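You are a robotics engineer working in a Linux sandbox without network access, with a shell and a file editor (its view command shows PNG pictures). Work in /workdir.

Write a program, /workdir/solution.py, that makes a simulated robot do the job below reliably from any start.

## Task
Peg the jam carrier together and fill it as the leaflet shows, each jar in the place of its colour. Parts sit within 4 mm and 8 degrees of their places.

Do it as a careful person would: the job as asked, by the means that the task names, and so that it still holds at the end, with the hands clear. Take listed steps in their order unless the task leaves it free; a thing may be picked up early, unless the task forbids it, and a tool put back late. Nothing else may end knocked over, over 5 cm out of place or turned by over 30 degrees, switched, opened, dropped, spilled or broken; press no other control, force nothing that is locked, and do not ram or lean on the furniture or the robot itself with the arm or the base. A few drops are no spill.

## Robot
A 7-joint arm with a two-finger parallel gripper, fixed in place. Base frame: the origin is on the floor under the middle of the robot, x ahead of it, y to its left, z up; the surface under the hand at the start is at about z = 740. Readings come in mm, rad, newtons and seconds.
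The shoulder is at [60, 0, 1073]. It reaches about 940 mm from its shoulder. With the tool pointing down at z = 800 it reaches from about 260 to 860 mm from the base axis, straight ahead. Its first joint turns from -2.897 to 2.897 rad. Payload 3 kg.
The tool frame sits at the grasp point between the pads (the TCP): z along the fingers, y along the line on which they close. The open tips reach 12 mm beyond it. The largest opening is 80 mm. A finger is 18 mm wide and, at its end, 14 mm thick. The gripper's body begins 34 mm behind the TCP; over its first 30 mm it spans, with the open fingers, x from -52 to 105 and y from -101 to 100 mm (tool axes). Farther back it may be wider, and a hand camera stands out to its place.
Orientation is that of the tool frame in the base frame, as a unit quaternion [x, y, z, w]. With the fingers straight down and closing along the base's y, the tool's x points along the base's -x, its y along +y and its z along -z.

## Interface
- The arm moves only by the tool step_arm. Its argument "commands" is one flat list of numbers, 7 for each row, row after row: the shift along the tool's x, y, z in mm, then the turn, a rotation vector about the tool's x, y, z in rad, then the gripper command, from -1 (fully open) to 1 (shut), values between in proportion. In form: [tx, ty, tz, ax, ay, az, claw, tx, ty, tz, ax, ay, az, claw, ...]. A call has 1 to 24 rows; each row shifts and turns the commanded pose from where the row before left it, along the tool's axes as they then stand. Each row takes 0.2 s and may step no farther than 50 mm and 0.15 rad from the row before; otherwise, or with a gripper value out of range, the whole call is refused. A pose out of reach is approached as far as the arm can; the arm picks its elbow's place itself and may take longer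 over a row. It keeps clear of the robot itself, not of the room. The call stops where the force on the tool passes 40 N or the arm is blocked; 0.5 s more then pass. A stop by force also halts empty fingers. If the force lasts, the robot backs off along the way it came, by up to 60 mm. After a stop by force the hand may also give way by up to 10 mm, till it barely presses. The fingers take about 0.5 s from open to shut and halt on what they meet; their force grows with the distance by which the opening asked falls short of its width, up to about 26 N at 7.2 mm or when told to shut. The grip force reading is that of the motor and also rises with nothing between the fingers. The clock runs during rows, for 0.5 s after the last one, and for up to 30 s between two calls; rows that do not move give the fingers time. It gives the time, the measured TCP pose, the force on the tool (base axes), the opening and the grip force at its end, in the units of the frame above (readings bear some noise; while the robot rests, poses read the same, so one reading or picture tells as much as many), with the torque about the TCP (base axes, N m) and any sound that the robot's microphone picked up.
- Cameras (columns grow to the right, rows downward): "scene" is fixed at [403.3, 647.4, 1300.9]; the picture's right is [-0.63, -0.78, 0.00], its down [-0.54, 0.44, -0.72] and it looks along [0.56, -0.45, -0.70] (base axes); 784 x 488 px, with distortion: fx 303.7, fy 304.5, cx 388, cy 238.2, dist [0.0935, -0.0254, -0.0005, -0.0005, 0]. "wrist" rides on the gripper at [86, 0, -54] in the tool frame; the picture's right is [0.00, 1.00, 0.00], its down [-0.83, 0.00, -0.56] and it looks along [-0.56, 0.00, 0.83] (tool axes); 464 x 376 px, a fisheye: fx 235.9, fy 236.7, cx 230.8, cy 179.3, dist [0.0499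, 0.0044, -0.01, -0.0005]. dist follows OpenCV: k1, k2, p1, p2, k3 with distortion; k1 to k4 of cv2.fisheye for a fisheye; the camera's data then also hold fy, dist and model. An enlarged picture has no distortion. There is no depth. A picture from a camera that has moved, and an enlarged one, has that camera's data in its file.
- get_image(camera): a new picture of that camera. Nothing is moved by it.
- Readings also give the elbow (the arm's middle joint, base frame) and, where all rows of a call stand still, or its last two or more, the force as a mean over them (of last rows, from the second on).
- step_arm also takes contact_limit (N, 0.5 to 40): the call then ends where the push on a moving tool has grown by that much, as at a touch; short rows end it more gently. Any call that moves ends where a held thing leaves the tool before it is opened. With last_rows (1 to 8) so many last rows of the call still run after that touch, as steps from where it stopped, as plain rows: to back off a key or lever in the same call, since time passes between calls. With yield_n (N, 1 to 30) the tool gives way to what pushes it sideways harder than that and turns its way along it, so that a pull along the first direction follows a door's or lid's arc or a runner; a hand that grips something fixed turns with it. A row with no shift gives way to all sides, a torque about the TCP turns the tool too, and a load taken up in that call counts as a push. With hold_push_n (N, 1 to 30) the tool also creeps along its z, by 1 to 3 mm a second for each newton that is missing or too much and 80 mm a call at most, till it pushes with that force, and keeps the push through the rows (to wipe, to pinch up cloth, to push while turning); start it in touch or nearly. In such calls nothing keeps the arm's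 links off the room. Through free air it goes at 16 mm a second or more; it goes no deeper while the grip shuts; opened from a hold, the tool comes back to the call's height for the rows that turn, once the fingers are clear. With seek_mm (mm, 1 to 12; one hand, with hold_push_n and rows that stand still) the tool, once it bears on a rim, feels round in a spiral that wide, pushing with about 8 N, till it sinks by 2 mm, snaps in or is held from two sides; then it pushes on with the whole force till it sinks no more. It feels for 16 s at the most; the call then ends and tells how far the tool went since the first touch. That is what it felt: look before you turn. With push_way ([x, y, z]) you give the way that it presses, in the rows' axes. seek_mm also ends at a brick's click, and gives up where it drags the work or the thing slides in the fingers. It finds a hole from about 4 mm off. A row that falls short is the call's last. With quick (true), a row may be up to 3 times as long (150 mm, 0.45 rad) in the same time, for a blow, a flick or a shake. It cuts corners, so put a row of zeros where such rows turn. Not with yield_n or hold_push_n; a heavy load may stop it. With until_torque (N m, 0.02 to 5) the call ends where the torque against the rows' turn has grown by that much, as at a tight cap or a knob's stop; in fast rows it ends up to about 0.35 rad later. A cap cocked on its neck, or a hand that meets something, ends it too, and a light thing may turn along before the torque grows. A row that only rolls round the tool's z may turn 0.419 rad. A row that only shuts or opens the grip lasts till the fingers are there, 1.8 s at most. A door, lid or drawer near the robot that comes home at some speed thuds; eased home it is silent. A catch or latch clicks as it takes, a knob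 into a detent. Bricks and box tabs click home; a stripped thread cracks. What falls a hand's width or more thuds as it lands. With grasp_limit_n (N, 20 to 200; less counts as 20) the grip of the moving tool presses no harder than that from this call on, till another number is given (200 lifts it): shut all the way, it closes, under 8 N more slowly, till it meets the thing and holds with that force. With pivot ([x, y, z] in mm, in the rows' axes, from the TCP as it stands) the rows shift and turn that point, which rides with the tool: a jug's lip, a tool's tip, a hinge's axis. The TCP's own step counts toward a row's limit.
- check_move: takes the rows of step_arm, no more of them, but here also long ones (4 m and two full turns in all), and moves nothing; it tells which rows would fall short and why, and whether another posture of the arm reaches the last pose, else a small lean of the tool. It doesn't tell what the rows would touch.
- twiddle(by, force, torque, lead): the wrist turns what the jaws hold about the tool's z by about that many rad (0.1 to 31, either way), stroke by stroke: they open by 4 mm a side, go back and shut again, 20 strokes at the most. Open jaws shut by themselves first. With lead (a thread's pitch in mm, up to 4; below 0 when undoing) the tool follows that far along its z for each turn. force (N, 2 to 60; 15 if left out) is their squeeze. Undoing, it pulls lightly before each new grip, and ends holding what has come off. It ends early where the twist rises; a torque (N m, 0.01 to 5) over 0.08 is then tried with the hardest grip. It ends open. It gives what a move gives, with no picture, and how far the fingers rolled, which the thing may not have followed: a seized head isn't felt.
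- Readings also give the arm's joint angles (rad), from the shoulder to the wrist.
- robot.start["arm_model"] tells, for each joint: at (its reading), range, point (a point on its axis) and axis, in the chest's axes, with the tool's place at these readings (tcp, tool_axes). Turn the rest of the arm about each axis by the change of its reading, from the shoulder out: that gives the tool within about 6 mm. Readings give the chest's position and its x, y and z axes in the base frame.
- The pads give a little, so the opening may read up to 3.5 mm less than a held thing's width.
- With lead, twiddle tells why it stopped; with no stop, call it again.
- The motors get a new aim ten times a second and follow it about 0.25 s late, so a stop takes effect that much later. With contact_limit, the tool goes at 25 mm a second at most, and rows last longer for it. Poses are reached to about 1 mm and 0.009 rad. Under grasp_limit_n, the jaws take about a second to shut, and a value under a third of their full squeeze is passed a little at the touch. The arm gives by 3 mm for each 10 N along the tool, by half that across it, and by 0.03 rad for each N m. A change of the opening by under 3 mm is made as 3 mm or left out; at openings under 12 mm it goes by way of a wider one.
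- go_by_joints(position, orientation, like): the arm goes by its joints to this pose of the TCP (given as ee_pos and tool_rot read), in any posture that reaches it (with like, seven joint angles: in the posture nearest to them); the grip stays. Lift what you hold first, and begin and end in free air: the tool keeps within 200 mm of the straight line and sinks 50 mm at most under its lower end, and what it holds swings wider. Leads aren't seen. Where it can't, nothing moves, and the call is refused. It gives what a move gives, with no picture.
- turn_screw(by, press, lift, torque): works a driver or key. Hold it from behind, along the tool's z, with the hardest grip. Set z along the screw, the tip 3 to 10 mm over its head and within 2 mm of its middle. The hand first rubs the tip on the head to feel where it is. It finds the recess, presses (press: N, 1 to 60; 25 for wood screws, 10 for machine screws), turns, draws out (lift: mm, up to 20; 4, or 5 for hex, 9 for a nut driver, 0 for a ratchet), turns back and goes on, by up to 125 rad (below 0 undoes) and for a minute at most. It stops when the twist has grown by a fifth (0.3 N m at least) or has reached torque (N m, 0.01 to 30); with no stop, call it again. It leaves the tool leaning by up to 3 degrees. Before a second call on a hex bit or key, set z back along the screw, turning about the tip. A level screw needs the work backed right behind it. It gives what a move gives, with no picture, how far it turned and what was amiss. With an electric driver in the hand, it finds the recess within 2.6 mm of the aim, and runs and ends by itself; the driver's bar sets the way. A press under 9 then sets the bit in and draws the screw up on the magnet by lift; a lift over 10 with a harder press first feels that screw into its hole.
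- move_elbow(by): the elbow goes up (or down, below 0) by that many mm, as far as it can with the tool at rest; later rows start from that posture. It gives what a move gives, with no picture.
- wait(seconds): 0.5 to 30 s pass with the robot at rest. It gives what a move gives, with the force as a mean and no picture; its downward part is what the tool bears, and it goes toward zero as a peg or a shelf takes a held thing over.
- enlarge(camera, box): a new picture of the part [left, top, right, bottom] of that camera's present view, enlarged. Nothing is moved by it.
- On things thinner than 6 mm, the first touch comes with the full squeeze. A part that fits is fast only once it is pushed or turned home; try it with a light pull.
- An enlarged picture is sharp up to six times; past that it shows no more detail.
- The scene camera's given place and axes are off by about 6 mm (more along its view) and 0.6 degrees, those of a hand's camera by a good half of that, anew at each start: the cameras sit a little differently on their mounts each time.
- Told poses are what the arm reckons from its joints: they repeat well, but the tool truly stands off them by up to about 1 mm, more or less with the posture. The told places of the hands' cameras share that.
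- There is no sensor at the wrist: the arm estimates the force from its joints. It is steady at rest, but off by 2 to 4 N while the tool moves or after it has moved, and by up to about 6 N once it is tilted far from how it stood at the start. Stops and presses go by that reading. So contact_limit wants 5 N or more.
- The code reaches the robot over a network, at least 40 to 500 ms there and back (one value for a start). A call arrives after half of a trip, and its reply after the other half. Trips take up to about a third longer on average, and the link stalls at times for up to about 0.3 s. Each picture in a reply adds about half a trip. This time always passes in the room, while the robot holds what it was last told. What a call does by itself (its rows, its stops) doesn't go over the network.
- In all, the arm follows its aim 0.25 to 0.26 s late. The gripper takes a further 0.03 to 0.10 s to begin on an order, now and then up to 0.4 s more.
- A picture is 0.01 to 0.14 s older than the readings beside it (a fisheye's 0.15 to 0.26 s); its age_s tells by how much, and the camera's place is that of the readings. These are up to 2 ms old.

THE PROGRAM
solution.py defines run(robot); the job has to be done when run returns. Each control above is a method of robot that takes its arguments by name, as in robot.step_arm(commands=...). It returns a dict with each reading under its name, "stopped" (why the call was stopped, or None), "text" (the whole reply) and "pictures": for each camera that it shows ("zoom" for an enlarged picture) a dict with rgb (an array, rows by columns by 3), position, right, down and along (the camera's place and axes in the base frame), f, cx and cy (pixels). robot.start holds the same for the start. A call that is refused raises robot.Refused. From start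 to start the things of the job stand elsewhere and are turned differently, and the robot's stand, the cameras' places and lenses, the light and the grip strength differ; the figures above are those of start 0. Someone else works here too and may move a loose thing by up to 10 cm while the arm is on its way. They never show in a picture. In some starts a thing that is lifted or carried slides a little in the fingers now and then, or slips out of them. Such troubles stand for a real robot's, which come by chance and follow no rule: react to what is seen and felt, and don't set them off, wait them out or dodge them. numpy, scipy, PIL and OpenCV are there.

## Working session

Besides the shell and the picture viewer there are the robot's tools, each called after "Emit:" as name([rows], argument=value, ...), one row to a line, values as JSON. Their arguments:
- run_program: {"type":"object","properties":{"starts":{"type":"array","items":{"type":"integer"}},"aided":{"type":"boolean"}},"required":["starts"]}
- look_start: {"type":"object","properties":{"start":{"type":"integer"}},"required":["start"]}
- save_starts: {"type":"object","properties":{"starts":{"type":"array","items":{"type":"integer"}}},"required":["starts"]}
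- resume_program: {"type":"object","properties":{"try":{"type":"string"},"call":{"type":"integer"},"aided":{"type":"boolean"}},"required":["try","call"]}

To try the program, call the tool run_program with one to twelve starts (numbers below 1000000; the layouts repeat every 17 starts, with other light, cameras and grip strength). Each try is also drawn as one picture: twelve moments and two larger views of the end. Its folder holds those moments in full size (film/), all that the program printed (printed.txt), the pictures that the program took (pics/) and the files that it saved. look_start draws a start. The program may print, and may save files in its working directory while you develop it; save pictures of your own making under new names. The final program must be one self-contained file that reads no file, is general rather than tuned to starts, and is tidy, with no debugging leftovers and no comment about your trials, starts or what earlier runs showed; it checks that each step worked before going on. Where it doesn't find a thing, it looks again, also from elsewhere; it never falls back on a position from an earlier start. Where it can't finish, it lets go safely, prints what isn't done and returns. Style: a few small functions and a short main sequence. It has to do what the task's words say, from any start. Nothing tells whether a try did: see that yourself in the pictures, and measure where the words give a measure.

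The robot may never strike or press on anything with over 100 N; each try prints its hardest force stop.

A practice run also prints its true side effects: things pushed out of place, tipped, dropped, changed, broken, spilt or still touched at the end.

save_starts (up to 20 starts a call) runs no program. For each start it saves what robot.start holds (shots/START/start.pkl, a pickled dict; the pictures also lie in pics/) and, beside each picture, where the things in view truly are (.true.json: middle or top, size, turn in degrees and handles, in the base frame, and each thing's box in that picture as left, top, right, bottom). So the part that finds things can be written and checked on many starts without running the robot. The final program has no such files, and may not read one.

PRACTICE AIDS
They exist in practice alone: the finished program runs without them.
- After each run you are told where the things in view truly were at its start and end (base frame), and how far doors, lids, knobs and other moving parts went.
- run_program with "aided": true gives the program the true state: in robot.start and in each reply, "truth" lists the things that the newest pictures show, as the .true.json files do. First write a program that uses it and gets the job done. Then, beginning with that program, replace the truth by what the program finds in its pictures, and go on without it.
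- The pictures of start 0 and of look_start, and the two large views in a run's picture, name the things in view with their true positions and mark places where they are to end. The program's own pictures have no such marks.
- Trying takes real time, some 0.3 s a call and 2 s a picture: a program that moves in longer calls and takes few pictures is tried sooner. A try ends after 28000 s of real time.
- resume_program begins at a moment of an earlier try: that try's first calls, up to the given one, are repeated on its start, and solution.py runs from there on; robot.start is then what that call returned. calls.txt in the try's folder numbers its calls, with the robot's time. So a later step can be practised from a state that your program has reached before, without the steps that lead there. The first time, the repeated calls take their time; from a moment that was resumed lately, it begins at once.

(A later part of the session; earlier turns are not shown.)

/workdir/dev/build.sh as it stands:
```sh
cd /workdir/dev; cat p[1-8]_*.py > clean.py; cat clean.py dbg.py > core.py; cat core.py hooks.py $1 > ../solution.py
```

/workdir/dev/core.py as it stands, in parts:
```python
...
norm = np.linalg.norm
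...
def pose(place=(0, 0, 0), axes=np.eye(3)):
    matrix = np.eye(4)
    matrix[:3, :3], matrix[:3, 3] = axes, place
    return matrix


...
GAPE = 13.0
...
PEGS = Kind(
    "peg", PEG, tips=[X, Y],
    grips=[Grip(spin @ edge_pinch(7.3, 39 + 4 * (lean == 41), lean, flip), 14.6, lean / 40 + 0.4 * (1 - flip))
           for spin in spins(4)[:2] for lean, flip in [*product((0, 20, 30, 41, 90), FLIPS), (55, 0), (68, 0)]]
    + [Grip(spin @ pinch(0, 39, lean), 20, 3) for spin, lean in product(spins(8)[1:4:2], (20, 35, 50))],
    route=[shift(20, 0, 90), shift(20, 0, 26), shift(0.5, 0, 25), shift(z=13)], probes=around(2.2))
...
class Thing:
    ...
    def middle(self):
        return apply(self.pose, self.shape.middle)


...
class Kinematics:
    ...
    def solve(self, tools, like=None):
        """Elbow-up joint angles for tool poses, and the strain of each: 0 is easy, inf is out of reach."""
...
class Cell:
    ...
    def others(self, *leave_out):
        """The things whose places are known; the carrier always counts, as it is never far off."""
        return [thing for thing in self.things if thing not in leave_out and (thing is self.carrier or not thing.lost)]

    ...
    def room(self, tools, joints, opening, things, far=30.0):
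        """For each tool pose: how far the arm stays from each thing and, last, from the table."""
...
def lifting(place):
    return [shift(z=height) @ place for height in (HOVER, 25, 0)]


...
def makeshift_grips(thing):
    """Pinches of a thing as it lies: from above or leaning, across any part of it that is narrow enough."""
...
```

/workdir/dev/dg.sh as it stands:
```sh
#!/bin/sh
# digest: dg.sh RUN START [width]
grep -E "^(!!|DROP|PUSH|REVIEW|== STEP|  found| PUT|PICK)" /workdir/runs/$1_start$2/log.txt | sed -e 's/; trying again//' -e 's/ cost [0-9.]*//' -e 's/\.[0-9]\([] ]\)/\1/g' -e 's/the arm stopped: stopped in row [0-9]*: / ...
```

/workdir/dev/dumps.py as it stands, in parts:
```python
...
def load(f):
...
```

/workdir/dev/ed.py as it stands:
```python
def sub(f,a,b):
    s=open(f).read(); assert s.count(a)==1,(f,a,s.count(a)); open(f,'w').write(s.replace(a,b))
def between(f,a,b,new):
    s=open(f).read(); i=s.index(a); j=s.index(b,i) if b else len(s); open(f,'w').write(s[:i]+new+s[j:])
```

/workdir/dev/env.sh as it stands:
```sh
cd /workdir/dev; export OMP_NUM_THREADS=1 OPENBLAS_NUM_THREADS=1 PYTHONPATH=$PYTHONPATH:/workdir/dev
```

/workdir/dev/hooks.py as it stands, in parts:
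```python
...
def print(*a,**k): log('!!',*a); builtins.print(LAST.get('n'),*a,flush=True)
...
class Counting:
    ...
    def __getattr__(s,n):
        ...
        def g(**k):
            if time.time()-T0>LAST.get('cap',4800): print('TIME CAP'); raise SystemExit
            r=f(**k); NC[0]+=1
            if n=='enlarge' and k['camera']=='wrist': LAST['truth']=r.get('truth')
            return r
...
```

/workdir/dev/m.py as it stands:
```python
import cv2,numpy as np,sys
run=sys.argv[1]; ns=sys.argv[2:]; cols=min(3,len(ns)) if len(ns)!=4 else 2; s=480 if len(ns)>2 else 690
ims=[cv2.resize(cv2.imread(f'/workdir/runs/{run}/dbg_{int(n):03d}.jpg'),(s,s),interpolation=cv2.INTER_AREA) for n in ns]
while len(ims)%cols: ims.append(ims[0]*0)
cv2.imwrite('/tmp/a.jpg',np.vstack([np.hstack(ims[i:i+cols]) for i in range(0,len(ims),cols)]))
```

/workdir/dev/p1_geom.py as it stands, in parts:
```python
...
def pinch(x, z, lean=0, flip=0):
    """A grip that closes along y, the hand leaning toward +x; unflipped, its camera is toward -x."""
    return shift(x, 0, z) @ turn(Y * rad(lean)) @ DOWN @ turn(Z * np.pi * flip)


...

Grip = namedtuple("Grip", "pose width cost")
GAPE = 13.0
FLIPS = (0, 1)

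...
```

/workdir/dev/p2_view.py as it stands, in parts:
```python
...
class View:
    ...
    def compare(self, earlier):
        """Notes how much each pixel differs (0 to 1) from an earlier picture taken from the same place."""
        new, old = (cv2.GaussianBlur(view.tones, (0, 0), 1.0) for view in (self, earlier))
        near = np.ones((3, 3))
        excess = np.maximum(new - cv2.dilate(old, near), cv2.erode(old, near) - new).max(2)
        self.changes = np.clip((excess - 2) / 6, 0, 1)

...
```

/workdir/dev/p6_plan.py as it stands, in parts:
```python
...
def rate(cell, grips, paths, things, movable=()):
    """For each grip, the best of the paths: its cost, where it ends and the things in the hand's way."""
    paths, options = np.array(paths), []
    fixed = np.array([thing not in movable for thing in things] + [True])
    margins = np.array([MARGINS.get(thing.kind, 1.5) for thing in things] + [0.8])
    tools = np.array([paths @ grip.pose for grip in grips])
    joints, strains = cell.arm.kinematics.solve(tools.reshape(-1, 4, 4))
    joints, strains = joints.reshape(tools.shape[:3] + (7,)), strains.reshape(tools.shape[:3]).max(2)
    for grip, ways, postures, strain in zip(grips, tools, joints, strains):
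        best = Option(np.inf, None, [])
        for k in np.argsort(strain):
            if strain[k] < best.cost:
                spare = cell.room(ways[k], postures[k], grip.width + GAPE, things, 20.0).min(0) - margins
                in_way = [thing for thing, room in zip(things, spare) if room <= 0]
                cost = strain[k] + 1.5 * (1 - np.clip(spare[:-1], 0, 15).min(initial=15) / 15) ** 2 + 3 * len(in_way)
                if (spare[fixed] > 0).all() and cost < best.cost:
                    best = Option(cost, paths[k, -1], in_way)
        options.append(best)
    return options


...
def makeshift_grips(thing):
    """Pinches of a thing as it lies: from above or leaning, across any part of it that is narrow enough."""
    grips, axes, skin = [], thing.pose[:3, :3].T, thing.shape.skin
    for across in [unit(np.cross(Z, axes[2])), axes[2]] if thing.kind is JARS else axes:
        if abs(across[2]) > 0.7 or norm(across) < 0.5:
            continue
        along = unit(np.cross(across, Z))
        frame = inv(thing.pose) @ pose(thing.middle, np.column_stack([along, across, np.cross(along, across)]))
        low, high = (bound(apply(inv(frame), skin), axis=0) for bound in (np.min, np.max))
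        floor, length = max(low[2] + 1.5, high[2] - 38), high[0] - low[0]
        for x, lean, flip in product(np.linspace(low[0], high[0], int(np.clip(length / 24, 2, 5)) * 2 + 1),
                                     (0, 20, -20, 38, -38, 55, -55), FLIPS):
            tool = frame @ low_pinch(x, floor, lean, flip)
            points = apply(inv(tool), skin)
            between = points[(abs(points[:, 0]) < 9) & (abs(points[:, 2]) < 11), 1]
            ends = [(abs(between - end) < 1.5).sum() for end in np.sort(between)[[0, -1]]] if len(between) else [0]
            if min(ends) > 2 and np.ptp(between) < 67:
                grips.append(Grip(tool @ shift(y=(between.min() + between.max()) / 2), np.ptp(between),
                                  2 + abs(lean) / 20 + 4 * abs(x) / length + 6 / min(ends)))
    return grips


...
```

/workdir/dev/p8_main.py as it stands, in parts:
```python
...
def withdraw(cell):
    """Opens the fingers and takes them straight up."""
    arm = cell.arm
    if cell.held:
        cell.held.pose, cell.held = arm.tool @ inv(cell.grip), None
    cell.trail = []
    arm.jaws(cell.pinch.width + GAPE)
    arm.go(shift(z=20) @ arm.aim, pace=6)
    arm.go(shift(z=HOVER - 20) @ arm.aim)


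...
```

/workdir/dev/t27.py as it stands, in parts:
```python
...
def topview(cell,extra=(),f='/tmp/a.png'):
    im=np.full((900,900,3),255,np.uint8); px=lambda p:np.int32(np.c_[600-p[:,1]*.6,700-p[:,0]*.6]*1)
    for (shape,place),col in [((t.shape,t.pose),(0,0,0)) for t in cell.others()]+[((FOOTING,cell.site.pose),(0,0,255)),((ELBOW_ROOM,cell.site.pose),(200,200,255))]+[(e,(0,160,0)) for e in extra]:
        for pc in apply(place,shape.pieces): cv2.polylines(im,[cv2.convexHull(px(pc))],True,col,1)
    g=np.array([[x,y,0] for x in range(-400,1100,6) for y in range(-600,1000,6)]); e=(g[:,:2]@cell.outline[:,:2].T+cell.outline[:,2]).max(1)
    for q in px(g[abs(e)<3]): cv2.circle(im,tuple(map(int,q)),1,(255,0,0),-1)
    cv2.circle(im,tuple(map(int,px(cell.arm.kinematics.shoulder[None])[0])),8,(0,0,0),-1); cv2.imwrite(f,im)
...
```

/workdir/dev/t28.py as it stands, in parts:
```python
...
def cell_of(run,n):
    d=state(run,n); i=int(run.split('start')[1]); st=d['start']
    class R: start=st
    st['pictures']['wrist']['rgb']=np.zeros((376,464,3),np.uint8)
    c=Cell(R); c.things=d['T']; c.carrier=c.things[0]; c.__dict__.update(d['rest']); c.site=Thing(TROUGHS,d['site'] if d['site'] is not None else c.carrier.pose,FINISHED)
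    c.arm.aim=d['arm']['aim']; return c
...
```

```bash
cd /workdir/dev; for s in 20 27 29 31 32 34; do echo "--- $s"; sh dg.sh 027 $s 900; echo; done
```

```text
--- 20
0 make_room: DROP jar lift 112 at [455 482] call 30 | !! DEV DROP |   found [455 482 772] u1.00 | PICK jar red grip 0 at [455 481] call 61 |  PUT at [-179 445] | PICK trough  grip 3 at [305 589] call 87 |  PUT at [345 550] | !! the held thing left the tool |   found [308 590 770] u1.00 | REVIEW | PICK trough  grip 2 at [308 590] call 139 |  PUT at [345 550] | 
1 end: PICK end board  grip 0 at [-17 483] call 166 | 
2 end: PICK end board  grip 0 at [-60 483] call 201 | 
3 peg: PICK peg  grip 3 at [161 524] call 239 | DROP peg swing 42 height 200 call 252 | !! DEV DROP |   found [174 476 748] u-0.02 | PICK peg  grip 21 at [173 476] call 274 |  PUT at [-155 574] | PICK peg  grip 19 at [-180 585] call 300 |  PUT at [-179 584] | PICK peg  grip 2 at [-179 584] call 328 | 
4 peg: DROP peg lift 132 at [166 615] call 368 | !! DEV DROP |   found [145 652 747] u0.00 | !! I find no way to take the peg | REVIEW | !! GAVE UP: I find no way to take the peg | 
5 peg: PICK peg  grip 2 at [129 749] call 425 | DROP peg swing 108 height 180 call 437 | !! DEV DROP |   found [144 712 747] u0.00 | PICK peg  grip 9 at [144 712] call 468 |  PUT at [-189 560] | PICK peg  grip 11 at [-180 584] call 494 | 
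6 peg: DROP peg lift 132 at [23 775] call 536 | !! DEV DROP | !! I cannot find the peg | REVIEW |   found [66 761 747] u0.00 | PICK peg  grip 21 at [66 761] call 675 |  PUT at [-157 575] | PICK peg  grip 19 at [-181 586] call 701 |  PUT at [-181 585] | PICK peg  grip 2 at [-182 585] call 729 | !! END real 1746 calls 763 | 

--- 27
0 make_room: 
1 end: PICK end board  grip 0 at [88 552] call 30 | 
2 end: PICK end board  grip 0 at [57 580] call 69 | 
3 peg: DROP peg lift 96 at [331 323] call 103 | !! DEV DROP |   found [338 283 747] u0.00 | PICK handle  grip 0 at [308 242] call 146 |  PUT at [780 -29] | DROP jar lift 43 at [639 234] call 176 | !! GAVE UP: DEV DROP | 
4 peg: DROP jar lift 90 at [694 303] call 197 | !! DEV DROP |   found [694 304 772] u1.00 | PICK jar red grip 0 at [694 304] call 234 |  PUT at [465 145] | PICK peg  grip 7 at [337 283] call 259 | 
5 peg: PICK peg  grip 2 at [364 574] call 304 | DROP peg swing 80 height 179 call 316 | !! DEV DROP |   found [401 589 747] u0.00 | DROP peg lift 30 at [387 655] call 350 | !! GAVE UP: DEV DROP | 
6 peg: PICK peg  grip 13 at [290 479] call 366 |  PUT at [8 671] | DROP peg lift 147 at [7 672] call 390 | !! DEV DROP |   found [31 713 747] u0.00 | DROP peg lift 144 at [149 724] call 452 | !! GAVE UP: DEV DROP | !! END real 1581 calls 464 | 

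--- 29
0 make_room: 
1 end: PICK end board  grip 0 at [42 640] call 46 | 
2 end: PICK end board  grip 0 at [14 671] call 85 | 
3 peg: DROP peg lift 36 at [428 573] call 119 | !! DEV DROP |   found [428 574 766] u1.00 | PICK peg  grip 13 at [428 574] call 150 |  PUT at [692 307] | PICK peg  grip 2 at [689 306] call 175 | 
4 peg: DROP peg lift 135 at [363 612] call 215 | !! DEV DROP |   found [392 562 747] u0.00 | PICK peg  grip 30 at [392 562] call 247 |  PUT at [679 366] | PICK jar red grip 0 at [591 376] call 277 |  PUT at [552 28] | PICK jar purple grip 0 at [622 211] call 304 |  PUT at [657 -76] | PICK jar orange grip 0 at [738 172] call 331 |  PUT at [587 133] | PICK peg  grip 7 at [690 344] call 355 | !! the arm stopped: the held thing left the tool |   found [564 458 747] u0.00 | REVIEW | PICK peg  grip 8 at [564 459] call 398 |  PUT at [491 415] | PICK peg  grip 7 at [518 414] call 424 | 
5 peg: PICK peg  grip 4 at [10 736] call 466 | 
6 peg: DROP peg lift 66 at [45 794] call 506 | !! DEV DROP | !! I cannot find the peg | REVIEW | !! GAVE UP: I cannot find the peg | !! END real 1958 calls 714 | 

--- 31
0 make_room: 
1 end: PICK end board  grip 0 at [209 513] call 30 | 
2 end: PICK end board  grip 0 at [182 545] call 68 | 
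3 peg: PICK peg  grip 2 at [291 286] call 103 | 
4 peg: DROP peg lift 44 at [555 497] call 147 | !! DEV DROP |   found [554 497 766] u1.00 | PICK peg  grip 2 at [555 497] call 178 | 
5 peg: PICK peg  grip 2 at [485 660] call 220 | DROP peg swing 118 height 179 call 233 | !! DEV DROP |   found [437 500 747] u0.00 | PICK peg  grip 30 at [438 501] call 297 |  PUT at [136 632] | PICK peg  grip 2 at [135 632] call 326 | 
6 peg: DROP peg lift 122 at [313 666] call 365 | !! DEV DROP |   found [314 667 766] u1.00 | PICK peg  grip 2 at [315 667] call 398 | !! END real 915 calls 437 | 

--- 32
0 make_room: 
1 end: PICK end board  grip 0 at [131 527] call 31 | 
2 end: PICK end board  grip 0 at [98 552] call 70 | 
3 peg: DROP peg lift 68 at [579 357] call 104 | !! DEV DROP |   found [556 369 747] u0.00 | DROP peg lift 131 at [558 452] call 139 | !! GAVE UP: DEV DROP | 
4 peg: DROP peg lift 82 at [467 506] call 154 | !! DEV DROP |   found [468 506 766] u1.00 | PICK peg  grip 2 at [469 506] call 186 | 
5 peg: DROP peg lift 96 at [517 497] call 230 | !! DEV DROP |   found [517 498 766] u1.00 | PICK peg  grip 2 at [517 497] call 263 | 
6 peg: DROP peg lift 69 at [223 666] call 304 | !! DEV DROP |   found [222 666 766] u1.00 | PICK peg  grip 2 at [222 666] call 335 | !! END real 930 calls 369 | 

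--- 34
0 make_room: DROP peg lift 79 at [516 276] call 31 | !! DEV DROP |   found [516 276 766] u1.00 | PICK peg  grip 13 at [516 275] call 62 |  PUT at [548 -390] | 
1 end: PICK end board  grip 0 at [519 469] call 88 | 
2 end: PICK end board  grip 0 at [521 511] call 122 | 
3 peg: DROP peg lift 32 at [455 286] call 157 | !! DEV DROP |   found [455 286 766] u1.00 | PICK peg  grip 2 at [455 286] call 191 | 
4 peg: PICK peg  grip 3 at [548 -391] call 236 | 
5 peg: DROP peg lift 126 at [707 307] call 284 | !! DEV DROP |   found [705 306 766] u1.00 | PICK peg  grip 2 at [706 306] call 316 | 
6 peg: DROP peg lift 110 at [673 276] call 355 | !! DEV DROP |   found [673 277 766] u1.00 | PICK peg  grip 2 at [673 276] call 389 | !! END real 982 calls 424 | 
```

```bash
cd /workdir/runs; awk '/== STEP 6/{p=1} p' 027_start29/log.txt | cut -c1-200 | head -60; echo; awk '/== STEP 6/{p=1} p' 027_start20/log.txt | cut -c1-200 | head -40; ls 027_start29 | grep chg
```

```text
== STEP 6 peg call 501 real 1553 clock 1098
  look peg  [-0.4 0.8 0.0 0.0 0.0 -8.7] 0.85 #81
DROP peg lift 66 at [45.3 794.9] call 506
  hover 0.95 [-0.6 0.3 0.1] #82 
  width 15.0
!! DEV DROP; trying again
REFIND peg
  likely chg [20.6 941.3 10.2]u-0.1 [41.2 789.9 22.2]u0.7 #83
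  examine 0.25 [44.0 789.0 762.2] u0.74 #84 3 call 534
  likely chg [51.9 463.2 26.1]u1.0 [-109.4 792.7 7.2]u0.0 [-203.5 671.4 7.0]u0.0 [-81.5 806.5 7.2]u0.0 #85
  examine 0.28 [52.5 460.0 766.0] u1.00 #86 3 call 544
  examine 0.17 [-110.0 808.0 766.5] u0.87 #87 3 call 554
  likely 3 [148.5 700.8 13.2]u-0.2 [150.3 704.0 7.2]u0.0 [254.9 753.7 26.5]u-0.1 [250.8 757.8 26.6]u-0.1 #88
  examine 0.34 [154.8 693.0 754.6] u-0.15 #89 3 call 572
  examine 0.16 [255.2 748.9 772.8] u0.10 #90 3 call 581
  likely 5 [458.3 307.2 26.1]u1.0 [102.3 584.3 54.6]u-0.1 [116.0 553.6 37.3]u0.0 [118.0 553.4 35.1]u-0.1 #91
  examine 0.38 [466.4 308.9 769.1] u0.93 #92 3 call 609
  examine 0.29 [102.8 585.6 794.6] u-0.13 #93 3 call 620
!! I cannot find the peg; trying again
REVIEW
  look trough  [-0.8 0.1 0.0 -0.0 -0.0 -0.0] 0.75 #94
  look peg  [-0.0 1.3 0.0 -0.0 0.0 -4.4] 0.95 #95
REFIND peg
  likely chg #96
  likely chg [27.7 660.4 44.6]u1.0 [20.9 665.0 25.4]u1.0 [79.8 838.6 25.7]u1.0 [83.7 848.1 7.0]u-0.0 #97
  examine 0.16 [12.6 662.3 771.7] u0.84 #98 3 call 642
  examine 0.14 [85.6 861.2 760.6] u0.70 #99 3 call 651
  likely 3 [150.7 698.2 13.3]u-0.2 [148.5 700.4 7.2]u0.0 [205.8 758.1 45.3]u1.0 [256.3 752.3 26.7]u-0.1 #100
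  examine 0.37 [157.1 690.3 755.2] u-0.14 #101 3 call 669
  examine 0.26 [208.6 755.7 789.0] u0.99 #102 3 call 678
  likely 5 [185.9 656.5 23.0]u-0.0 [156.0 679.8 29.9]u-0.1 [440.3 302.7 7.2]u-0.0 [195.1 649.6 23.2]u-0.0 #103
  examine 0.30 [192.2 654.1 756.8] u-0.00 #104 3 call 704
  examine 0.32 [155.3 680.4 769.9] u-0.15 #105 3 call 713
!! GAVE UP: I cannot find the peg
!! END real 1958 calls 714

== STEP 6 peg call 530 real 1262 clock 941
  look peg  [-0.7 -0.1 0.0 -0.0 -0.0 2.7] 0.92 #86
DROP peg lift 132 at [23.6 775.1] call 536
  hover 0.87 [0.1 0.9 0.9] #87 
  width 15.0
!! DEV DROP; trying again
REFIND peg
  likely chg [-240.7 634.5 20.5]u0.2 [-237.5 634.0 21.4]u0.2 #88
  examine 0.07 [-227.2 647.8 774.0] u-0.44 #89 3 call 564
  likely chg [92.7 857.4 26.1]u1.0 [-20.7 721.4 7.2]u0.0 [-8.1 715.1 32.0]u0.0 [8.6 886.1 7.2]u0.0 #90
  examine 0.28 [97.8 854.1 763.0] u0.88 #91 3 call 573
  examine 0.07 [-11.5 711.6 772.0] u-0.00 #92 3 call 582
  likely 3 [25.9 608.1 27.2]u0.0 [34.4 611.0 37.5]u0.0 [31.9 610.7 35.7]u-0.0 [32.6 601.3 7.0]u0.0 #93
  examine 1.00 [39.3 588.4 747.0] u0.00 #94 3 call 601
  examine 0.41 [37.0 624.1 767.3] u-0.00 #95 3 call 610
  likely 5 [444.0 471.6 26.1]u1.0 [80.3 603.7 7.0]u0.0 [21.0 599.3 26.8]u1.0 [78.8 599.7 18.0]u-0.2 #96
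  examine 0.77 [433.2 454.1 769.5] u1.00 #97 3 call 634
  examine 0.96 [98.8 589.8 747.0] u0.00 #98 3 call 645
!! I cannot find the peg; trying again
REVIEW
  look trough  [-0.6 -0.2 -0.0 -0.0 0.0 -0.2] 0.69 #99
  look jar red [-0.1 -0.0 0.0 0.0 0.0 0.1] 0.95 #100
  look peg  [-0.7 0.7 0.0 -0.0 -0.0 3.8] 0.82 #101
  look peg  [-0.9 -0.1 0.0 -0.0 -0.0 4.2] 0.81 #102
REFIND peg
  likely chg [66.7 761.3 7.0]u0.0 [66.8 761.4 7.0]u0.0 [66.8 761.4 7.0]u0.0 [66.9 761.4 7.0]u-0.0 #103
  examine 0.72 [66.8 761.4 747.0] u0.00 #104 3 call 672
  found [66.8 761.4 747.0] u0.00
PICK peg  grip 21 cost 2.4 at [66.8 761.4] call 675
  hover 0.70 [-0.8 0.0 -0.0] #105 
  width 14.3
 PUT at [-157.4 575.4]
   hand [0.0 0.1 -0.0 -0.0 0.0 0.0] 0.80 #106
  look peg  [-0.5 0.0 -0.1 -0.0 -0.4 -0.0] 0.81 #107
PICK peg  grip 19 cost 1.8 at [-181.1 586.0] call 701
  hover 0.69 [0.4 0.0 0.0] #108 
  width 14.3
 PUT at [-181.5 585.4]
   hand [-0.0 0.0 -0.0 0.0 -0.0 -0.0] 0.77 #109
  look peg  [-0.5 -0.4 0.0 -0.0 0.0 -0.4] 0.94 #110
chg_019.jpg
chg_019.pkl
chg_035.jpg
chg_035.pkl
chg_036.jpg
chg_036.pkl
chg_055.jpg
chg_055.pkl
chg_083.jpg
chg_083.pkl
chg_085.jpg
chg_085.pkl
chg_096.jpg
chg_096.pkl
chg_097.jpg
chg_097.pkl
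```

```bash
cd /workdir/runs; python3 -c "
import cv2,numpy as np
ims=[cv2.imread(f) for f in ['027_start29/chg_083.jpg','027_start29/chg_085.jpg','027_start20/chg_088.jpg','027_start20/chg_103.jpg']]
print([i.shape for i in ims])
ims=[cv2.resize(i,(900,int(i.shape[0]*900/i.shape[1]))) for i in ims]
h=max(i.shape[0] for i in ims)
ims=[np.pad(i,((0,h-i.shape[0]),(0,0),(0,0))) for i in ims]
cv2.imwrite('/tmp/a.jpg',np.vstack([np.hstack(ims[:2]),np.hstack(ims[2:])]))"
```

```text
[(464, 928, 3), (488, 1568, 3), (464, 928, 3), (464, 928, 3)]
```

View /tmp/a.jpg

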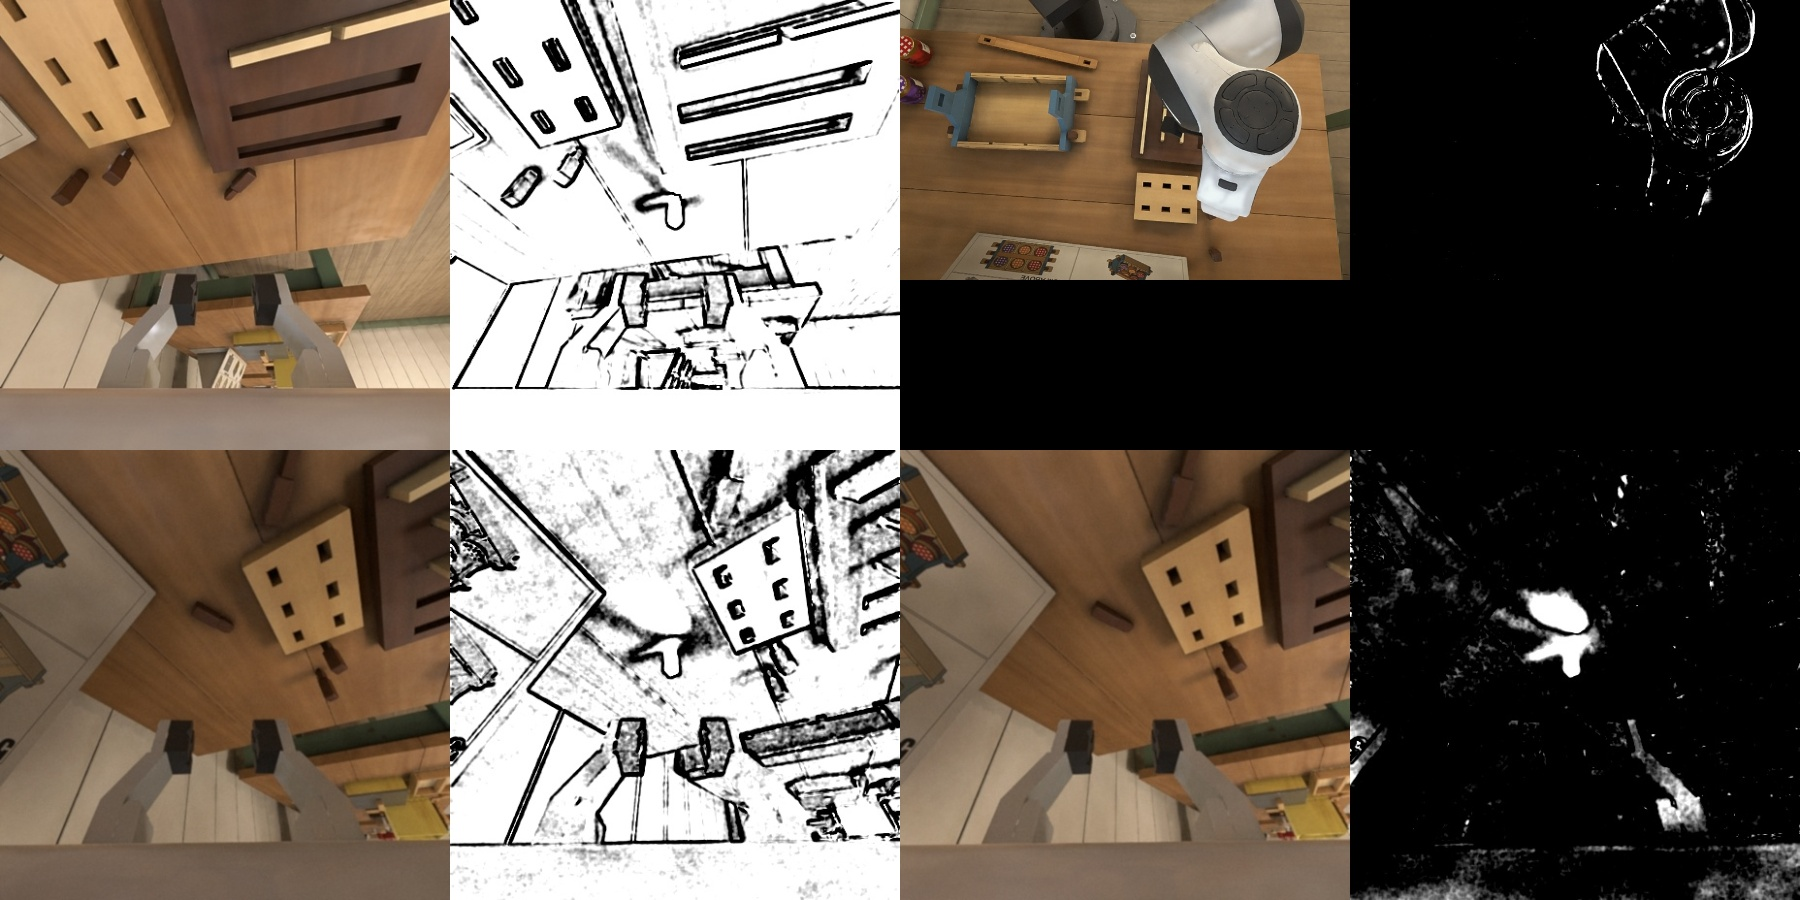

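```bash
cd /workdir/runs; cat > /tmp/c.py <<'E'
import cv2,numpy as np,pickle,glob
for f in sorted(glob.glob('027_*/chg_*.pkl')):
    d=pickle.load(open(f,'rb')); new=d['new']; old=[o for o in d['old'] if o.shape==new.shape][0]
    a,b=[cv2.GaussianBlur(np.sqrt(np.float32(x)*255),(0,0),1.0) for x in (new,old)]
    r=(a+1)/(b+1)
    print(f,new.shape[1],np.round(np.median(r,(0,1)),3),np.round(np.percentile(r[...,1],[10,90]),3), np.round([np.median(r[(b>lo)&(b<lo+40)]) for lo in (60,100,140,180)],3))
E
python3 /tmp/c.py 2>/dev/null
```

```text
027_start20/chg_002.pkl 464 [0.978 0.977 0.976] [0.967 0.988] [0.973 0.976 0.978 0.977]
027_start20/chg_009.pkl 464 [0.985 0.985 0.984] [0.965 1.012] [0.992 0.985 0.984 0.985]
027_start20/chg_040.pkl 464 [0.961 0.96  0.958] [0.94  0.977] [0.95  0.957 0.96  0.961]
027_start20/chg_059.pkl 464 [0.985 0.984 0.983] [0.968 0.998] [0.979 0.983 0.985 0.985]
027_start20/chg_071.pkl 464 [0.96  0.959 0.957] [0.943 0.971] [0.951 0.956 0.96  0.961]
027_start20/chg_088.pkl 464 [0.949 0.947 0.944] [0.924 0.962] [0.938 0.942 0.948 0.95 ]
027_start20/chg_090.pkl 784 [1. 1. 1.] [0.987 1.014] [1.003 1.    1.    1.   ]
027_start20/chg_103.pkl 464 [1.005 1.005 1.005] [0.991 1.024] [1.013 1.005 1.006 1.003]
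027_start27/chg_019.pkl 464 [1.017 1.018 1.018] [0.999 1.041] [1.023 1.02  1.017 1.017]
027_start27/chg_021.pkl 784 [1. 1. 1.] [0.986 1.014] [1.001 1.    1.    1.   ]
027_start27/chg_033.pkl 464 [0.999 0.999 0.998] [0.985 1.011] [0.998 0.998 0.999 0.999]
027_start27/chg_051.pkl 464 [1.031 1.031 1.033] [1.019 1.048] [1.04  1.034 1.031 1.03 ]
027_start27/chg_053.pkl 784 [1. 1. 1.] [0.985 1.015] [1.002 1.    1.    1.   ]
027_start27/chg_063.pkl 464 [1.033 1.034 1.036] [1.025 1.046] [1.042 1.038 1.034 1.033]
027_start27/chg_065.pkl 784 [1. 1. 1.] [0.986 1.015] [1.002 1.    1.    1.   ]
027_start29/chg_019.pkl 464 [0.978 0.977 0.976] [0.963 0.99 ] [0.971 0.976 0.977 0.978]
027_start29/chg_035.pkl 464 [1.005 1.006 1.006] [0.989 1.021] [1.01  1.007 1.006 1.005]
027_start29/chg_036.pkl 784 [1. 1. 1.] [0.994 1.006] [1. 1. 1. 1.]
027_start29/chg_055.pkl 464 [0.982 0.981 0.98 ] [0.973 0.988] [0.978 0.98  0.981 0.982]
027_start29/chg_083.pkl 464 [0.942 0.941 0.939] [0.929 0.949] [0.926 0.935 0.94  0.942]
027_start29/chg_085.pkl 784 [1. 1. 1.] [0.993 1.006] [1. 1. 1. 1.]
027_start29/chg_096.pkl 464 [0.933 0.931 0.929] [0.916 0.943] [0.911 0.925 0.93  0.933]
027_start29/chg_097.pkl 784 [1. 1. 1.] [0.994 1.006] [1. 1. 1. 1.]
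027_start31/chg_029.pkl 464 [0.982 0.981 0.98 ] [0.969 0.993] [0.98  0.98  0.982 0.981]
027_start31/chg_043.pkl 464 [1.06  1.062 1.065] [1.052 1.073] [1.078 1.068 1.062 1.06 ]
027_start31/chg_045.pkl 784 [1. 1. 1.] [0.993 1.008] [1.002 1.    1.    1.   ]
027_start31/chg_065.pkl 464 [1.035 1.036 1.037] [1.025 1.052] [1.049 1.04  1.035 1.034]
027_start32/chg_019.pkl 464 [0.998 0.998 0.997] [0.99  1.006] [0.997 0.997 0.998 0.999]
027_start32/chg_026.pkl 464 [1.035 1.037 1.039] [1.025 1.054] [1.045 1.039 1.035 1.034]
027_start32/chg_040.pkl 464 [1.075 1.077 1.083] [1.068 1.092] [1.095 1.081 1.075 1.072]
027_start32/chg_053.pkl 464 [1.002 1.002 1.002] [0.986 1.019] [1.004 1.002 1.002 1.002]
027_start34/chg_002.pkl 464 [0.985 0.984 0.984] [0.974 0.995] [0.984 0.984 0.984 0.985]
027_start34/chg_025.pkl 464 [0.953 0.952 0.951] [0.938 0.963] [0.945 0.947 0.951 0.953]
027_start34/chg_052.pkl 464 [1.059 1.06  1.063] [1.046 1.079] [1.081 1.066 1.06  1.058]
027_start34/chg_065.pkl 464 [0.979 0.979 0.978] [0.964 0.995] [0.978 0.977 0.978 0.979]
```

```bash
cd /workdir/dev; . ./env.sh; cat > /tmp/e.py <<'E'
from ed import *
sub('p2_view.py','''        near = np.ones((3, 3))
        excess''','''        old, near = np.float32(np.polyval(np.polyfit(old.ravel(), new.ravel(), 1), old)), np.ones((3, 3))
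        excess''')
sub('p2_view.py','''from an earlier picture taken from the same place."""''','''from an earlier picture from the same place, exposure aside."""''')
E
python3 /tmp/e.py; sh build.sh; cat t27.py t28.py | head -60; awk '/== STEP 4/{p=1} /== STEP 5/{p=0} p' ../runs/027_start20/log.txt | cut -c1-200 | head -30
```

```text
import core,sys
from data import *
K={k.name:k for k in (TROUGHS,BOARDS,JARS,HANDLES,RACKS,BLOCKS,LEAFLETS,SHORTS,LONGS,PEGS)}
def loadfail(i):
    L,outline,site=pickle.load(open(f'/tmp/fail{i}.pkl','rb')); cell=Cell(Fake(i)); cell.outline=outline
    for n,p,c,l,s in L:
        t=Thing(K[n],p,None if n!='trough' else s); t.colour=c; t.lost=l; cell.things.append(t)
    cell.carrier=cell.things[0]; cell.site=Thing(TROUGHS,site,FINISHED); return cell
def topview(cell,extra=(),f='/tmp/a.png'):
    im=np.full((900,900,3),255,np.uint8); px=lambda p:np.int32(np.c_[600-p[:,1]*.6,700-p[:,0]*.6]*1)
    for (shape,place),col in [((t.shape,t.pose),(0,0,0)) for t in cell.others()]+[((FOOTING,cell.site.pose),(0,0,255)),((ELBOW_ROOM,cell.site.pose),(200,200,255))]+[(e,(0,160,0)) for e in extra]:
        for pc in apply(place,shape.pieces): cv2.polylines(im,[cv2.convexHull(px(pc))],True,col,1)
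    g=np.array([[x,y,0] for x in range(-400,1100,6) for y in range(-600,1000,6)]); e=(g[:,:2]@cell.outline[:,:2].T+cell.outline[:,2]).max(1)
    for q in px(g[abs(e)<3]): cv2.circle(im,tuple(map(int,q)),1,(255,0,0),-1)
    cv2.circle(im,tuple(map(int,px(cell.arm.kinematics.shoulder[None])[0])),8,(0,0,0),-1); cv2.imwrite(f,im)
if __name__=='__main__':
    cell=loadfail(5); h=cell.all(HANDLES)[0]
    takes=rate_lifting(cell,h,h.pose,cell.others(h),movable(cell,()))
    print([(round(t.cost,1),[x.kind.name for x in t.in_way]) for t in takes])
    for rest in h.kind.rests: F=free_spots(cell,h,rest); print(len(F))
    topview(cell,[(HANDLE,p) for p in free_spots(cell,h,pose())[:10]])
import core
from pv import *
from t27 import topview
def cell_of(run,n):
    d=state(run,n); i=int(run.split('start')[1]); st=d['start']
    class R: start=st
    st['pictures']['wrist']['rgb']=np.zeros((376,464,3),np.uint8)
    c=Cell(R); c.things=d['T']; c.carrier=c.things[0]; c.__dict__.update(d['rest']); c.site=Thing(TROUGHS,d['site'] if d['site'] is not None else c.carrier.pose,FINISHED)
    c.arm.aim=d['arm']['aim']; return c
def P(v): return shift(*v[:3])@turn(rad(np.array(v[3:])))
if __name__=='__main__':
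    c=cell_of('024_start6',16); h=c.all(HANDLES)[0]; topview(c,f='/tmp/a6.png')
    kind=HANDLES; seats=STEPS[15][2]; things=c.others(h)
    puts=rate(c,kind.grips,[entering(kind,c.carrier.pose@s) for s in seats],things,movable(c,()))
    plan=cheapest(kind.grips,rate_taking(c,h,movable(c)),puts)
    a=c.arm; here=shift(z=60)@plan.start@plan.grip.pose; goal=plan.end@kind.route[0]@plan.grip.pose
    j0=a.kinematics.solve([here])[0][0]; j1=a.kinematics.solve([goal])[0][0]
    np.set_printoptions(precision=2); print(j0,j1,here[:3,3],goal[:3,3],a.kinematics.limits)
    levels = min(here[2, 3], goal[2, 3]) + np.arange(0, 400, 20)
    starts, ends = ([shift(z=max(0, level - tool[2, 3])) @ tool for level in levels] for tool in (here, goal))
    (firsts, s0), (lasts, strain) = a.kinematics.solve(starts, j0), a.kinematics.solve(ends, j1)
    for l,f,la,s,s_ in zip(levels,firsts,lasts,strain,s0):
        J=np.linspace(f,la,30); tools=a.kinematics.forward(J)[0]; pl=tools@inv(plan.grip.pose)
        g=gaps(HANDLE,pl,things).min(0); r=c.room(tools,J,22,things).min(0)
        print(int(l),'%.1f %.1f'%(s_,s),g,r)
    print([t.kind.name for t in things])
== STEP 4 peg call 363 real 873 clock 638
  look peg  [0.4 0.3 0.0 0.0 0.0 -0.3] 0.82 #57
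DROP peg lift 132 at [166.9 615.9] call 368
  hover 0.99 [1.8 0.6 0.4] #58 
  width 15.0
!! DEV DROP; trying again
REFIND peg
  likely chg [142.2 651.0 11.5]u-0.1 [119.4 633.2 25.5]u1.0 [114.1 618.7 52.9]u0.9 [140.5 658.5 7.0]u0.0 #59
  examine 0.80 [145.4 652.9 747.0] u0.00 #60 3 call 397
  found [145.4 652.9 747.0] u0.00
  look peg  [0.0 1.3 -0.0 1.8 0.0 -0.0] 0.82 #61
!! I find no way to take the peg; trying again
REVIEW
  look trough  [-1.2 0.5 -0.0 -0.0 0.0 0.0] 0.70 #62
  look peg  [-0.4 -0.2 0.0 -0.0 0.0 0.7] 0.78 #63
  look peg  [-0.1 -0.2 0.0 -0.0 0.0 -0.1] 0.78 #64
  look peg  [-0.7 1.5 0.0 -0.0 0.0 -9.9] 0.82 #65
  look peg  [-0.3 1.6 0.0 -0.0 -0.0 6.6] 0.86 #66
  look peg  [0.0 -0.1 -0.1 0.0 0.0 -0.0] 0.82 #67
  look peg  [0.0 0.1 0.0 0.1 0.0 -0.0] 0.82 #68
!! GAVE UP: I find no way to take the peg
```

```bash
cd /workdir/dev; . ./env.sh; python3 m.py 027_start20 60 61 64
```

```text
(no output)
```

View /tmp/a.jpg

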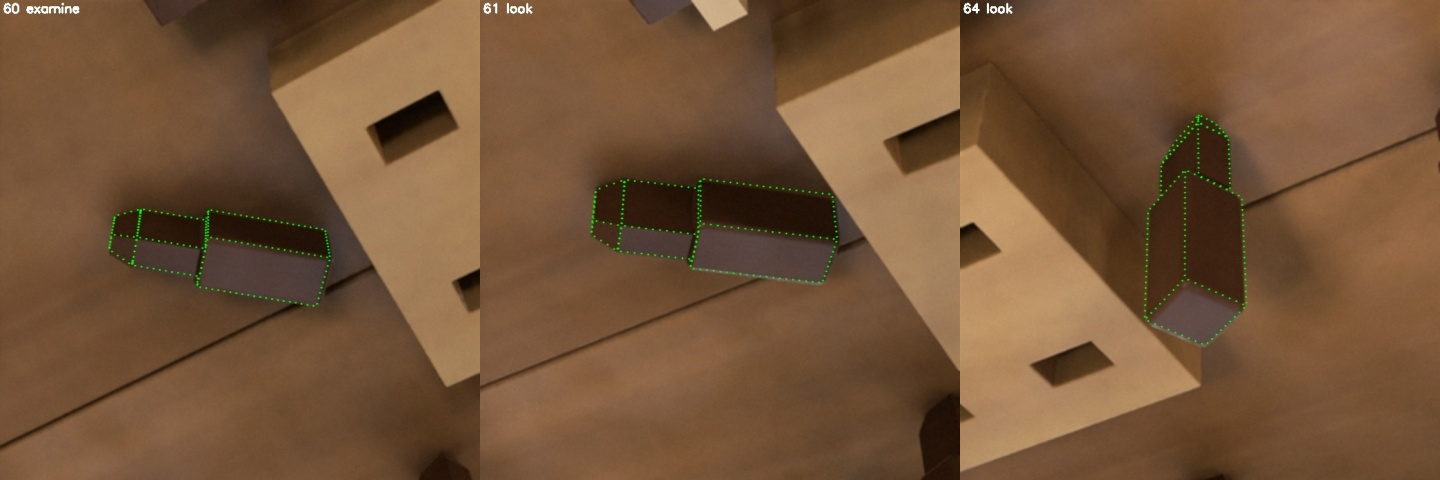

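```bash
cd /workdir/dev; . ./env.sh; cat > t35.py <<'E'
from t28 import *
c=cell_of('027_start20',5)
for t in c.things: print(t.kind.name,np.round(t.middle),round(t.pose[2,2],2),t.lost)
peg=min(c.things,key=lambda t:norm(t.middle[:2]-(145,653))); peg.kind=PEGS
topview(c)
grips=makeshift_grips(peg); print(len(grips))
things=c.others(peg)
rows=[]
for g in grips:
    ways=np.array(lifting(peg.pose))@g.pose
    j,s=c.arm.kinematics.solve(ways)
    if s.max()<np.inf:
        r=c.room(ways,j,g.width+GAPE,things,20.).min(0)
        rows.append((r.min(),[(([t.kind.name for t in things]+['table'])[k],round(r[k],1)) for k in np.argsort(r)[:3]],np.round(g.pose[:3,3]),np.round(ways[-1][:3,2],2),round(g.width,1)))
for r in sorted(rows,key=lambda r:-r[0])[:12]: print(r)
E
sed -i 's/^K={/K={"junk":PEGS,**{/; s/SHORTS,LONGS,PEGS)}$/SHORTS,LONGS,PEGS)}}/' t27.py; cat pv.py | head -20; python3 t35.py
```

```text
import core,json,glob
from core import *
K={k.name:k for k in (TROUGHS,BOARDS,JARS,HANDLES,RACKS,BLOCKS,LEAFLETS,SHORTS,LONGS,PEGS)}
def state(run,n):
    d=pickle.load(open(f'/workdir/runs/{run}/state{n}.pkl','rb')); T=[]
    for nm,p,c,l in d['things']:
        t=Thing(K.get(nm,PEGS),p); t.colour,t.lost=c,l; T.append(t)
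    T[0].shape=joined([(TROUGH,pose())]+[(K[n].shape,s) for n,s in d['seated']]); d['T']=T
    return d
def pic(run,n,d,width=0):
    f=f'/workdir/runs/{run}/pics/{n:03d}_zoom'; p=json.load(open(f+'.json')); p['rgb']=cv2.imread(f+'.png')[...,::-1].copy()
    tool=told_pose(p)@inv(d['arm']['camera'])
    return View(p,tool,width,SimpleNamespace(pose=d['arm']['mount']))
trough [345. 549. 821.] 1.0 False
rack [ 23. 484. 748.] 1.0 False
short divider [ 26. 485. 763.] 1.0 False
short divider [ 66. 484. 763.] 1.0 False
long divider [106. 486. 763.] 1.0 False
leaflet [330. 910. 873.] 1.0 False
peg block [ 50. 660. 753.] 1.0 False
jar [622. 515. 773.] 1.0 False
jar [811. 469. 773.] 1.0 False
jar [715. 401. 773.] 1.0 False
jar [573. 665. 773.] 1.0 False
jar [-180.  445.  773.] 1.0 False
jar [667. 607. 773.] 1.0 False
handle [374. 382. 746.] 1.0 False
peg [129. 749. 766.] 1.0 False
peg [-39. 654. 766.] 1.0 False
peg [ 24. 775. 766.] 1.0 False
peg [-96. 673. 766.] 1.0 False
peg [146. 653. 747.] 0.0 False
130
(np.float64(0.2285933756098757), [('long divider', np.float64(0.2)), ('peg block', np.float64(0.7)), ('table', np.float64(2.8))], array([ 9.,  0., 39.]), array([-0.3,  0.2, -0.9]), np.float64(14.0))
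(np.float64(-1.784519602589171), [('trough', np.float64(-1.8)), ('table', np.float64(2.8)), ('peg block', np.float64(5.9))], array([ 7.,  0., 26.]), array([ 0.,  0., -1.]), np.float64(14.0))
(np.float64(-1.9678520821522119), [('peg block', np.float64(-2.0)), ('table', np.float64(2.8)), ('long divider', np.float64(6.8))], array([ 7.,  0., 39.]), array([ 0.,  0., -1.]), np.float64(14.0))
(np.float64(-2.294089884285425), [('peg block', np.float64(-2.3)), ('trough', np.float64(1.2)), ('table', np.float64(2.8))], array([ 9.,  7., 26.]), array([-0.2, -0.3, -0.9]), np.float64(52.1))
(np.float64(-2.2940898842855955), [('peg block', np.float64(-2.3)), ('trough', np.float64(1.2)), ('table', np.float64(2.8))], array([ 9.,  7., 26.]), array([-0.2, -0.3, -0.9]), np.float64(52.1))
(np.float64(-2.294089912850266), [('peg block', np.float64(-2.3)), ('table', np.float64(2.8)), ('trough', np.float64(5.7))], array([ 7.,  4., 26.]), array([-0.,  0., -1.]), np.float64(52.1))
(np.float64(-2.294089912850266), [('peg block', np.float64(-2.3)), ('table', np.float64(2.8)), ('trough', np.float64(5.1))], array([ 7.,  7., 26.]), array([-0.,  0., -1.]), np.float64(52.1))
(np.float64(-2.294089912850323), [('peg block', np.float64(-2.3)), ('table', np.float64(2.8)), ('trough', np.float64(5.7))], array([ 7.,  4., 26.]), array([-0.,  0., -1.]), np.float64(52.1))
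(np.float64(-2.294089912850323), [('peg block', np.float64(-2.3)), ('trough', np.float64(1.6)), ('table', np.float64(2.8))], array([ 9.,  4., 26.]), array([-0.2, -0.3, -0.9]), np.float64(52.1))
(np.float64(-2.294089912850323), [('peg block', np.float64(-2.3)), ('table', np.float64(2.8)), ('trough', np.float64(5.1))], array([ 7.,  7., 26.]), array([-0.,  0., -1.]), np.float64(52.1))
(np.float64(-2.2940899128503798), [('peg block', np.float64(-2.3)), ('trough', np.float64(1.6)), ('table', np.float64(2.8))], array([ 9.,  4., 26.]), array([-0.2, -0.3, -0.9]), np.float64(52.1))
(np.float64(-2.663722439981928), [('peg', np.float64(-2.7)), ('peg block', np.float64(-2.4)), ('trough', np.float64(-1.0))], array([10.,  4., 26.]), array([-0.4, -0.5, -0.8]), np.float64(52.1))
```

```bash
cd /workdir/dev; . ./env.sh; grep -n "GAPE" p*.py; cat > /tmp/e.py <<'E'
from ed import *
sub('p1_geom.py','''Grip = namedtuple("Grip", "pose width cost")
GAPE = 13.0
''','''class Grip(namedtuple("Grip", "pose width cost gape", defaults=[13.0])):
    """The tool's pose in a part's frame, the part's width there, a drawback, and how much wider the fingers open."""

    @property
    def opening(self):
        return self.width + self.gape


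''')
sub('p6_plan.py','grip.width + GAPE','grip.opening')
sub('p6_plan.py','''2 + abs(lean) / 20 + 4 * abs(x) / length + 6 / min(ends)))''','''2 + abs(lean) / 20 + 4 * abs(x) / length + 6 / min(ends), gape=7))''')
s=open('p8_main.py').read().replace('cell.pinch.width + GAPE','cell.pinch.opening').replace('grip.width + GAPE','grip.opening'); open('p8_main.py','w').write(s)
sub('p6_plan.py','''int(np.clip(length / 24, 2, 5)) * 2 + 1),''','''int(np.clip(length / 24, 3, 5)) * 2 + 1),''')
E
python3 /tmp/e.py; sed -i 's/g.width+GAPE/g.opening/' t35.py t33.py t3[0-2].py 2>/dev/null; sh build.sh; python3 t35.py | tail -12 | cut -c1-220 | head -5; grep -n "GAPE" *.py | grep -v "^old" | head; time python3 t33.py 2>&1 | tail -12
```

```text
p1_geom.py:275:GAPE = 13.0
p6_plan.py:34:                spare = cell.room(ways[k], postures[k], grip.width + GAPE, things, 20.0).min(0) - margins
p8_main.py:11:    arm.jaws(cell.pinch.width + GAPE)
p8_main.py:19:    arm.jaws(grip.width + GAPE)
p8_main.py:297:        arm.jaws(cell.pinch.width + GAPE)
(np.float64(2.370050686302932), [('peg block', np.float64(2.4)), ('table', np.float64(2.8)), ('trough', np.float64(5.3))], array([ 7., -0., 35.]), array([ 0.,  0., -1.]), np.float64(14.0))
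(np.float64(0.7059100585847187), [('peg block', np.float64(0.7)), ('trough', np.float64(1.2)), ('table', np.float64(2.8))], array([ 9.,  7., 26.]), array([-0.2, -0.3, -0.9]), np.float64(52.1))
(np.float64(0.705910058584605), [('peg block', np.float64(0.7)), ('trough', np.float64(1.2)), ('table', np.float64(2.8))], array([ 9.,  7., 26.]), array([-0.2, -0.3, -0.9]), np.float64(52.1))
(np.float64(-0.052325497588469716), [('trough', np.float64(-0.1)), ('long divider', np.float64(0.1)), ('table', np.float64(2.8))], array([ 9.,  0., 35.]), array([-0.3,  0.2, -0.9]), np.float64(14.0))
(np.float64(-0.6408265549506478), [('peg block', np.float64(-0.6)), ('trough', np.float64(1.2)), ('table', np.float64(2.8))], array([ 9.,  5., 26.]), array([-0.2, -0.3, -0.9]), np.float64(52.1))
t23.py:8:                T=P@s@g.pose; h=min(above_table(sh,pl[None])[0] for sh,pl in hand_parts(T,g.width+GAPE))
t30.py:14:    return min(gaps(s,T@p,th).min() for w in (kind is JARS and 54 or 14.6,) for s,p in hand_parts(pose(),w+GAPE))
x_drag.py:10:        G['TOUCHES']=[Grip(spin @ fingertip(lean, flip), -GAPE, 0) for spin,flip in product(spins(16),FLIPS)]
Traceback (most recent call last):
  File "/workdir/dev/t33.py", line 3, in <module>
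    rng=np.random.default_rng(int(sys.argv[1])); out=[]
                                  ~~~~~~~~^^^
IndexError: list index out of range
real	0m0.657s
user	0m0.552s
sys	0m0.098s
```

```bash
cd /workdir/dev; . ./env.sh; sed -i "s/LAST.get('cap',4800)/LAST.get('cap',6000)/" hooks.py; sh build.sh
```

```text
(no output)
```

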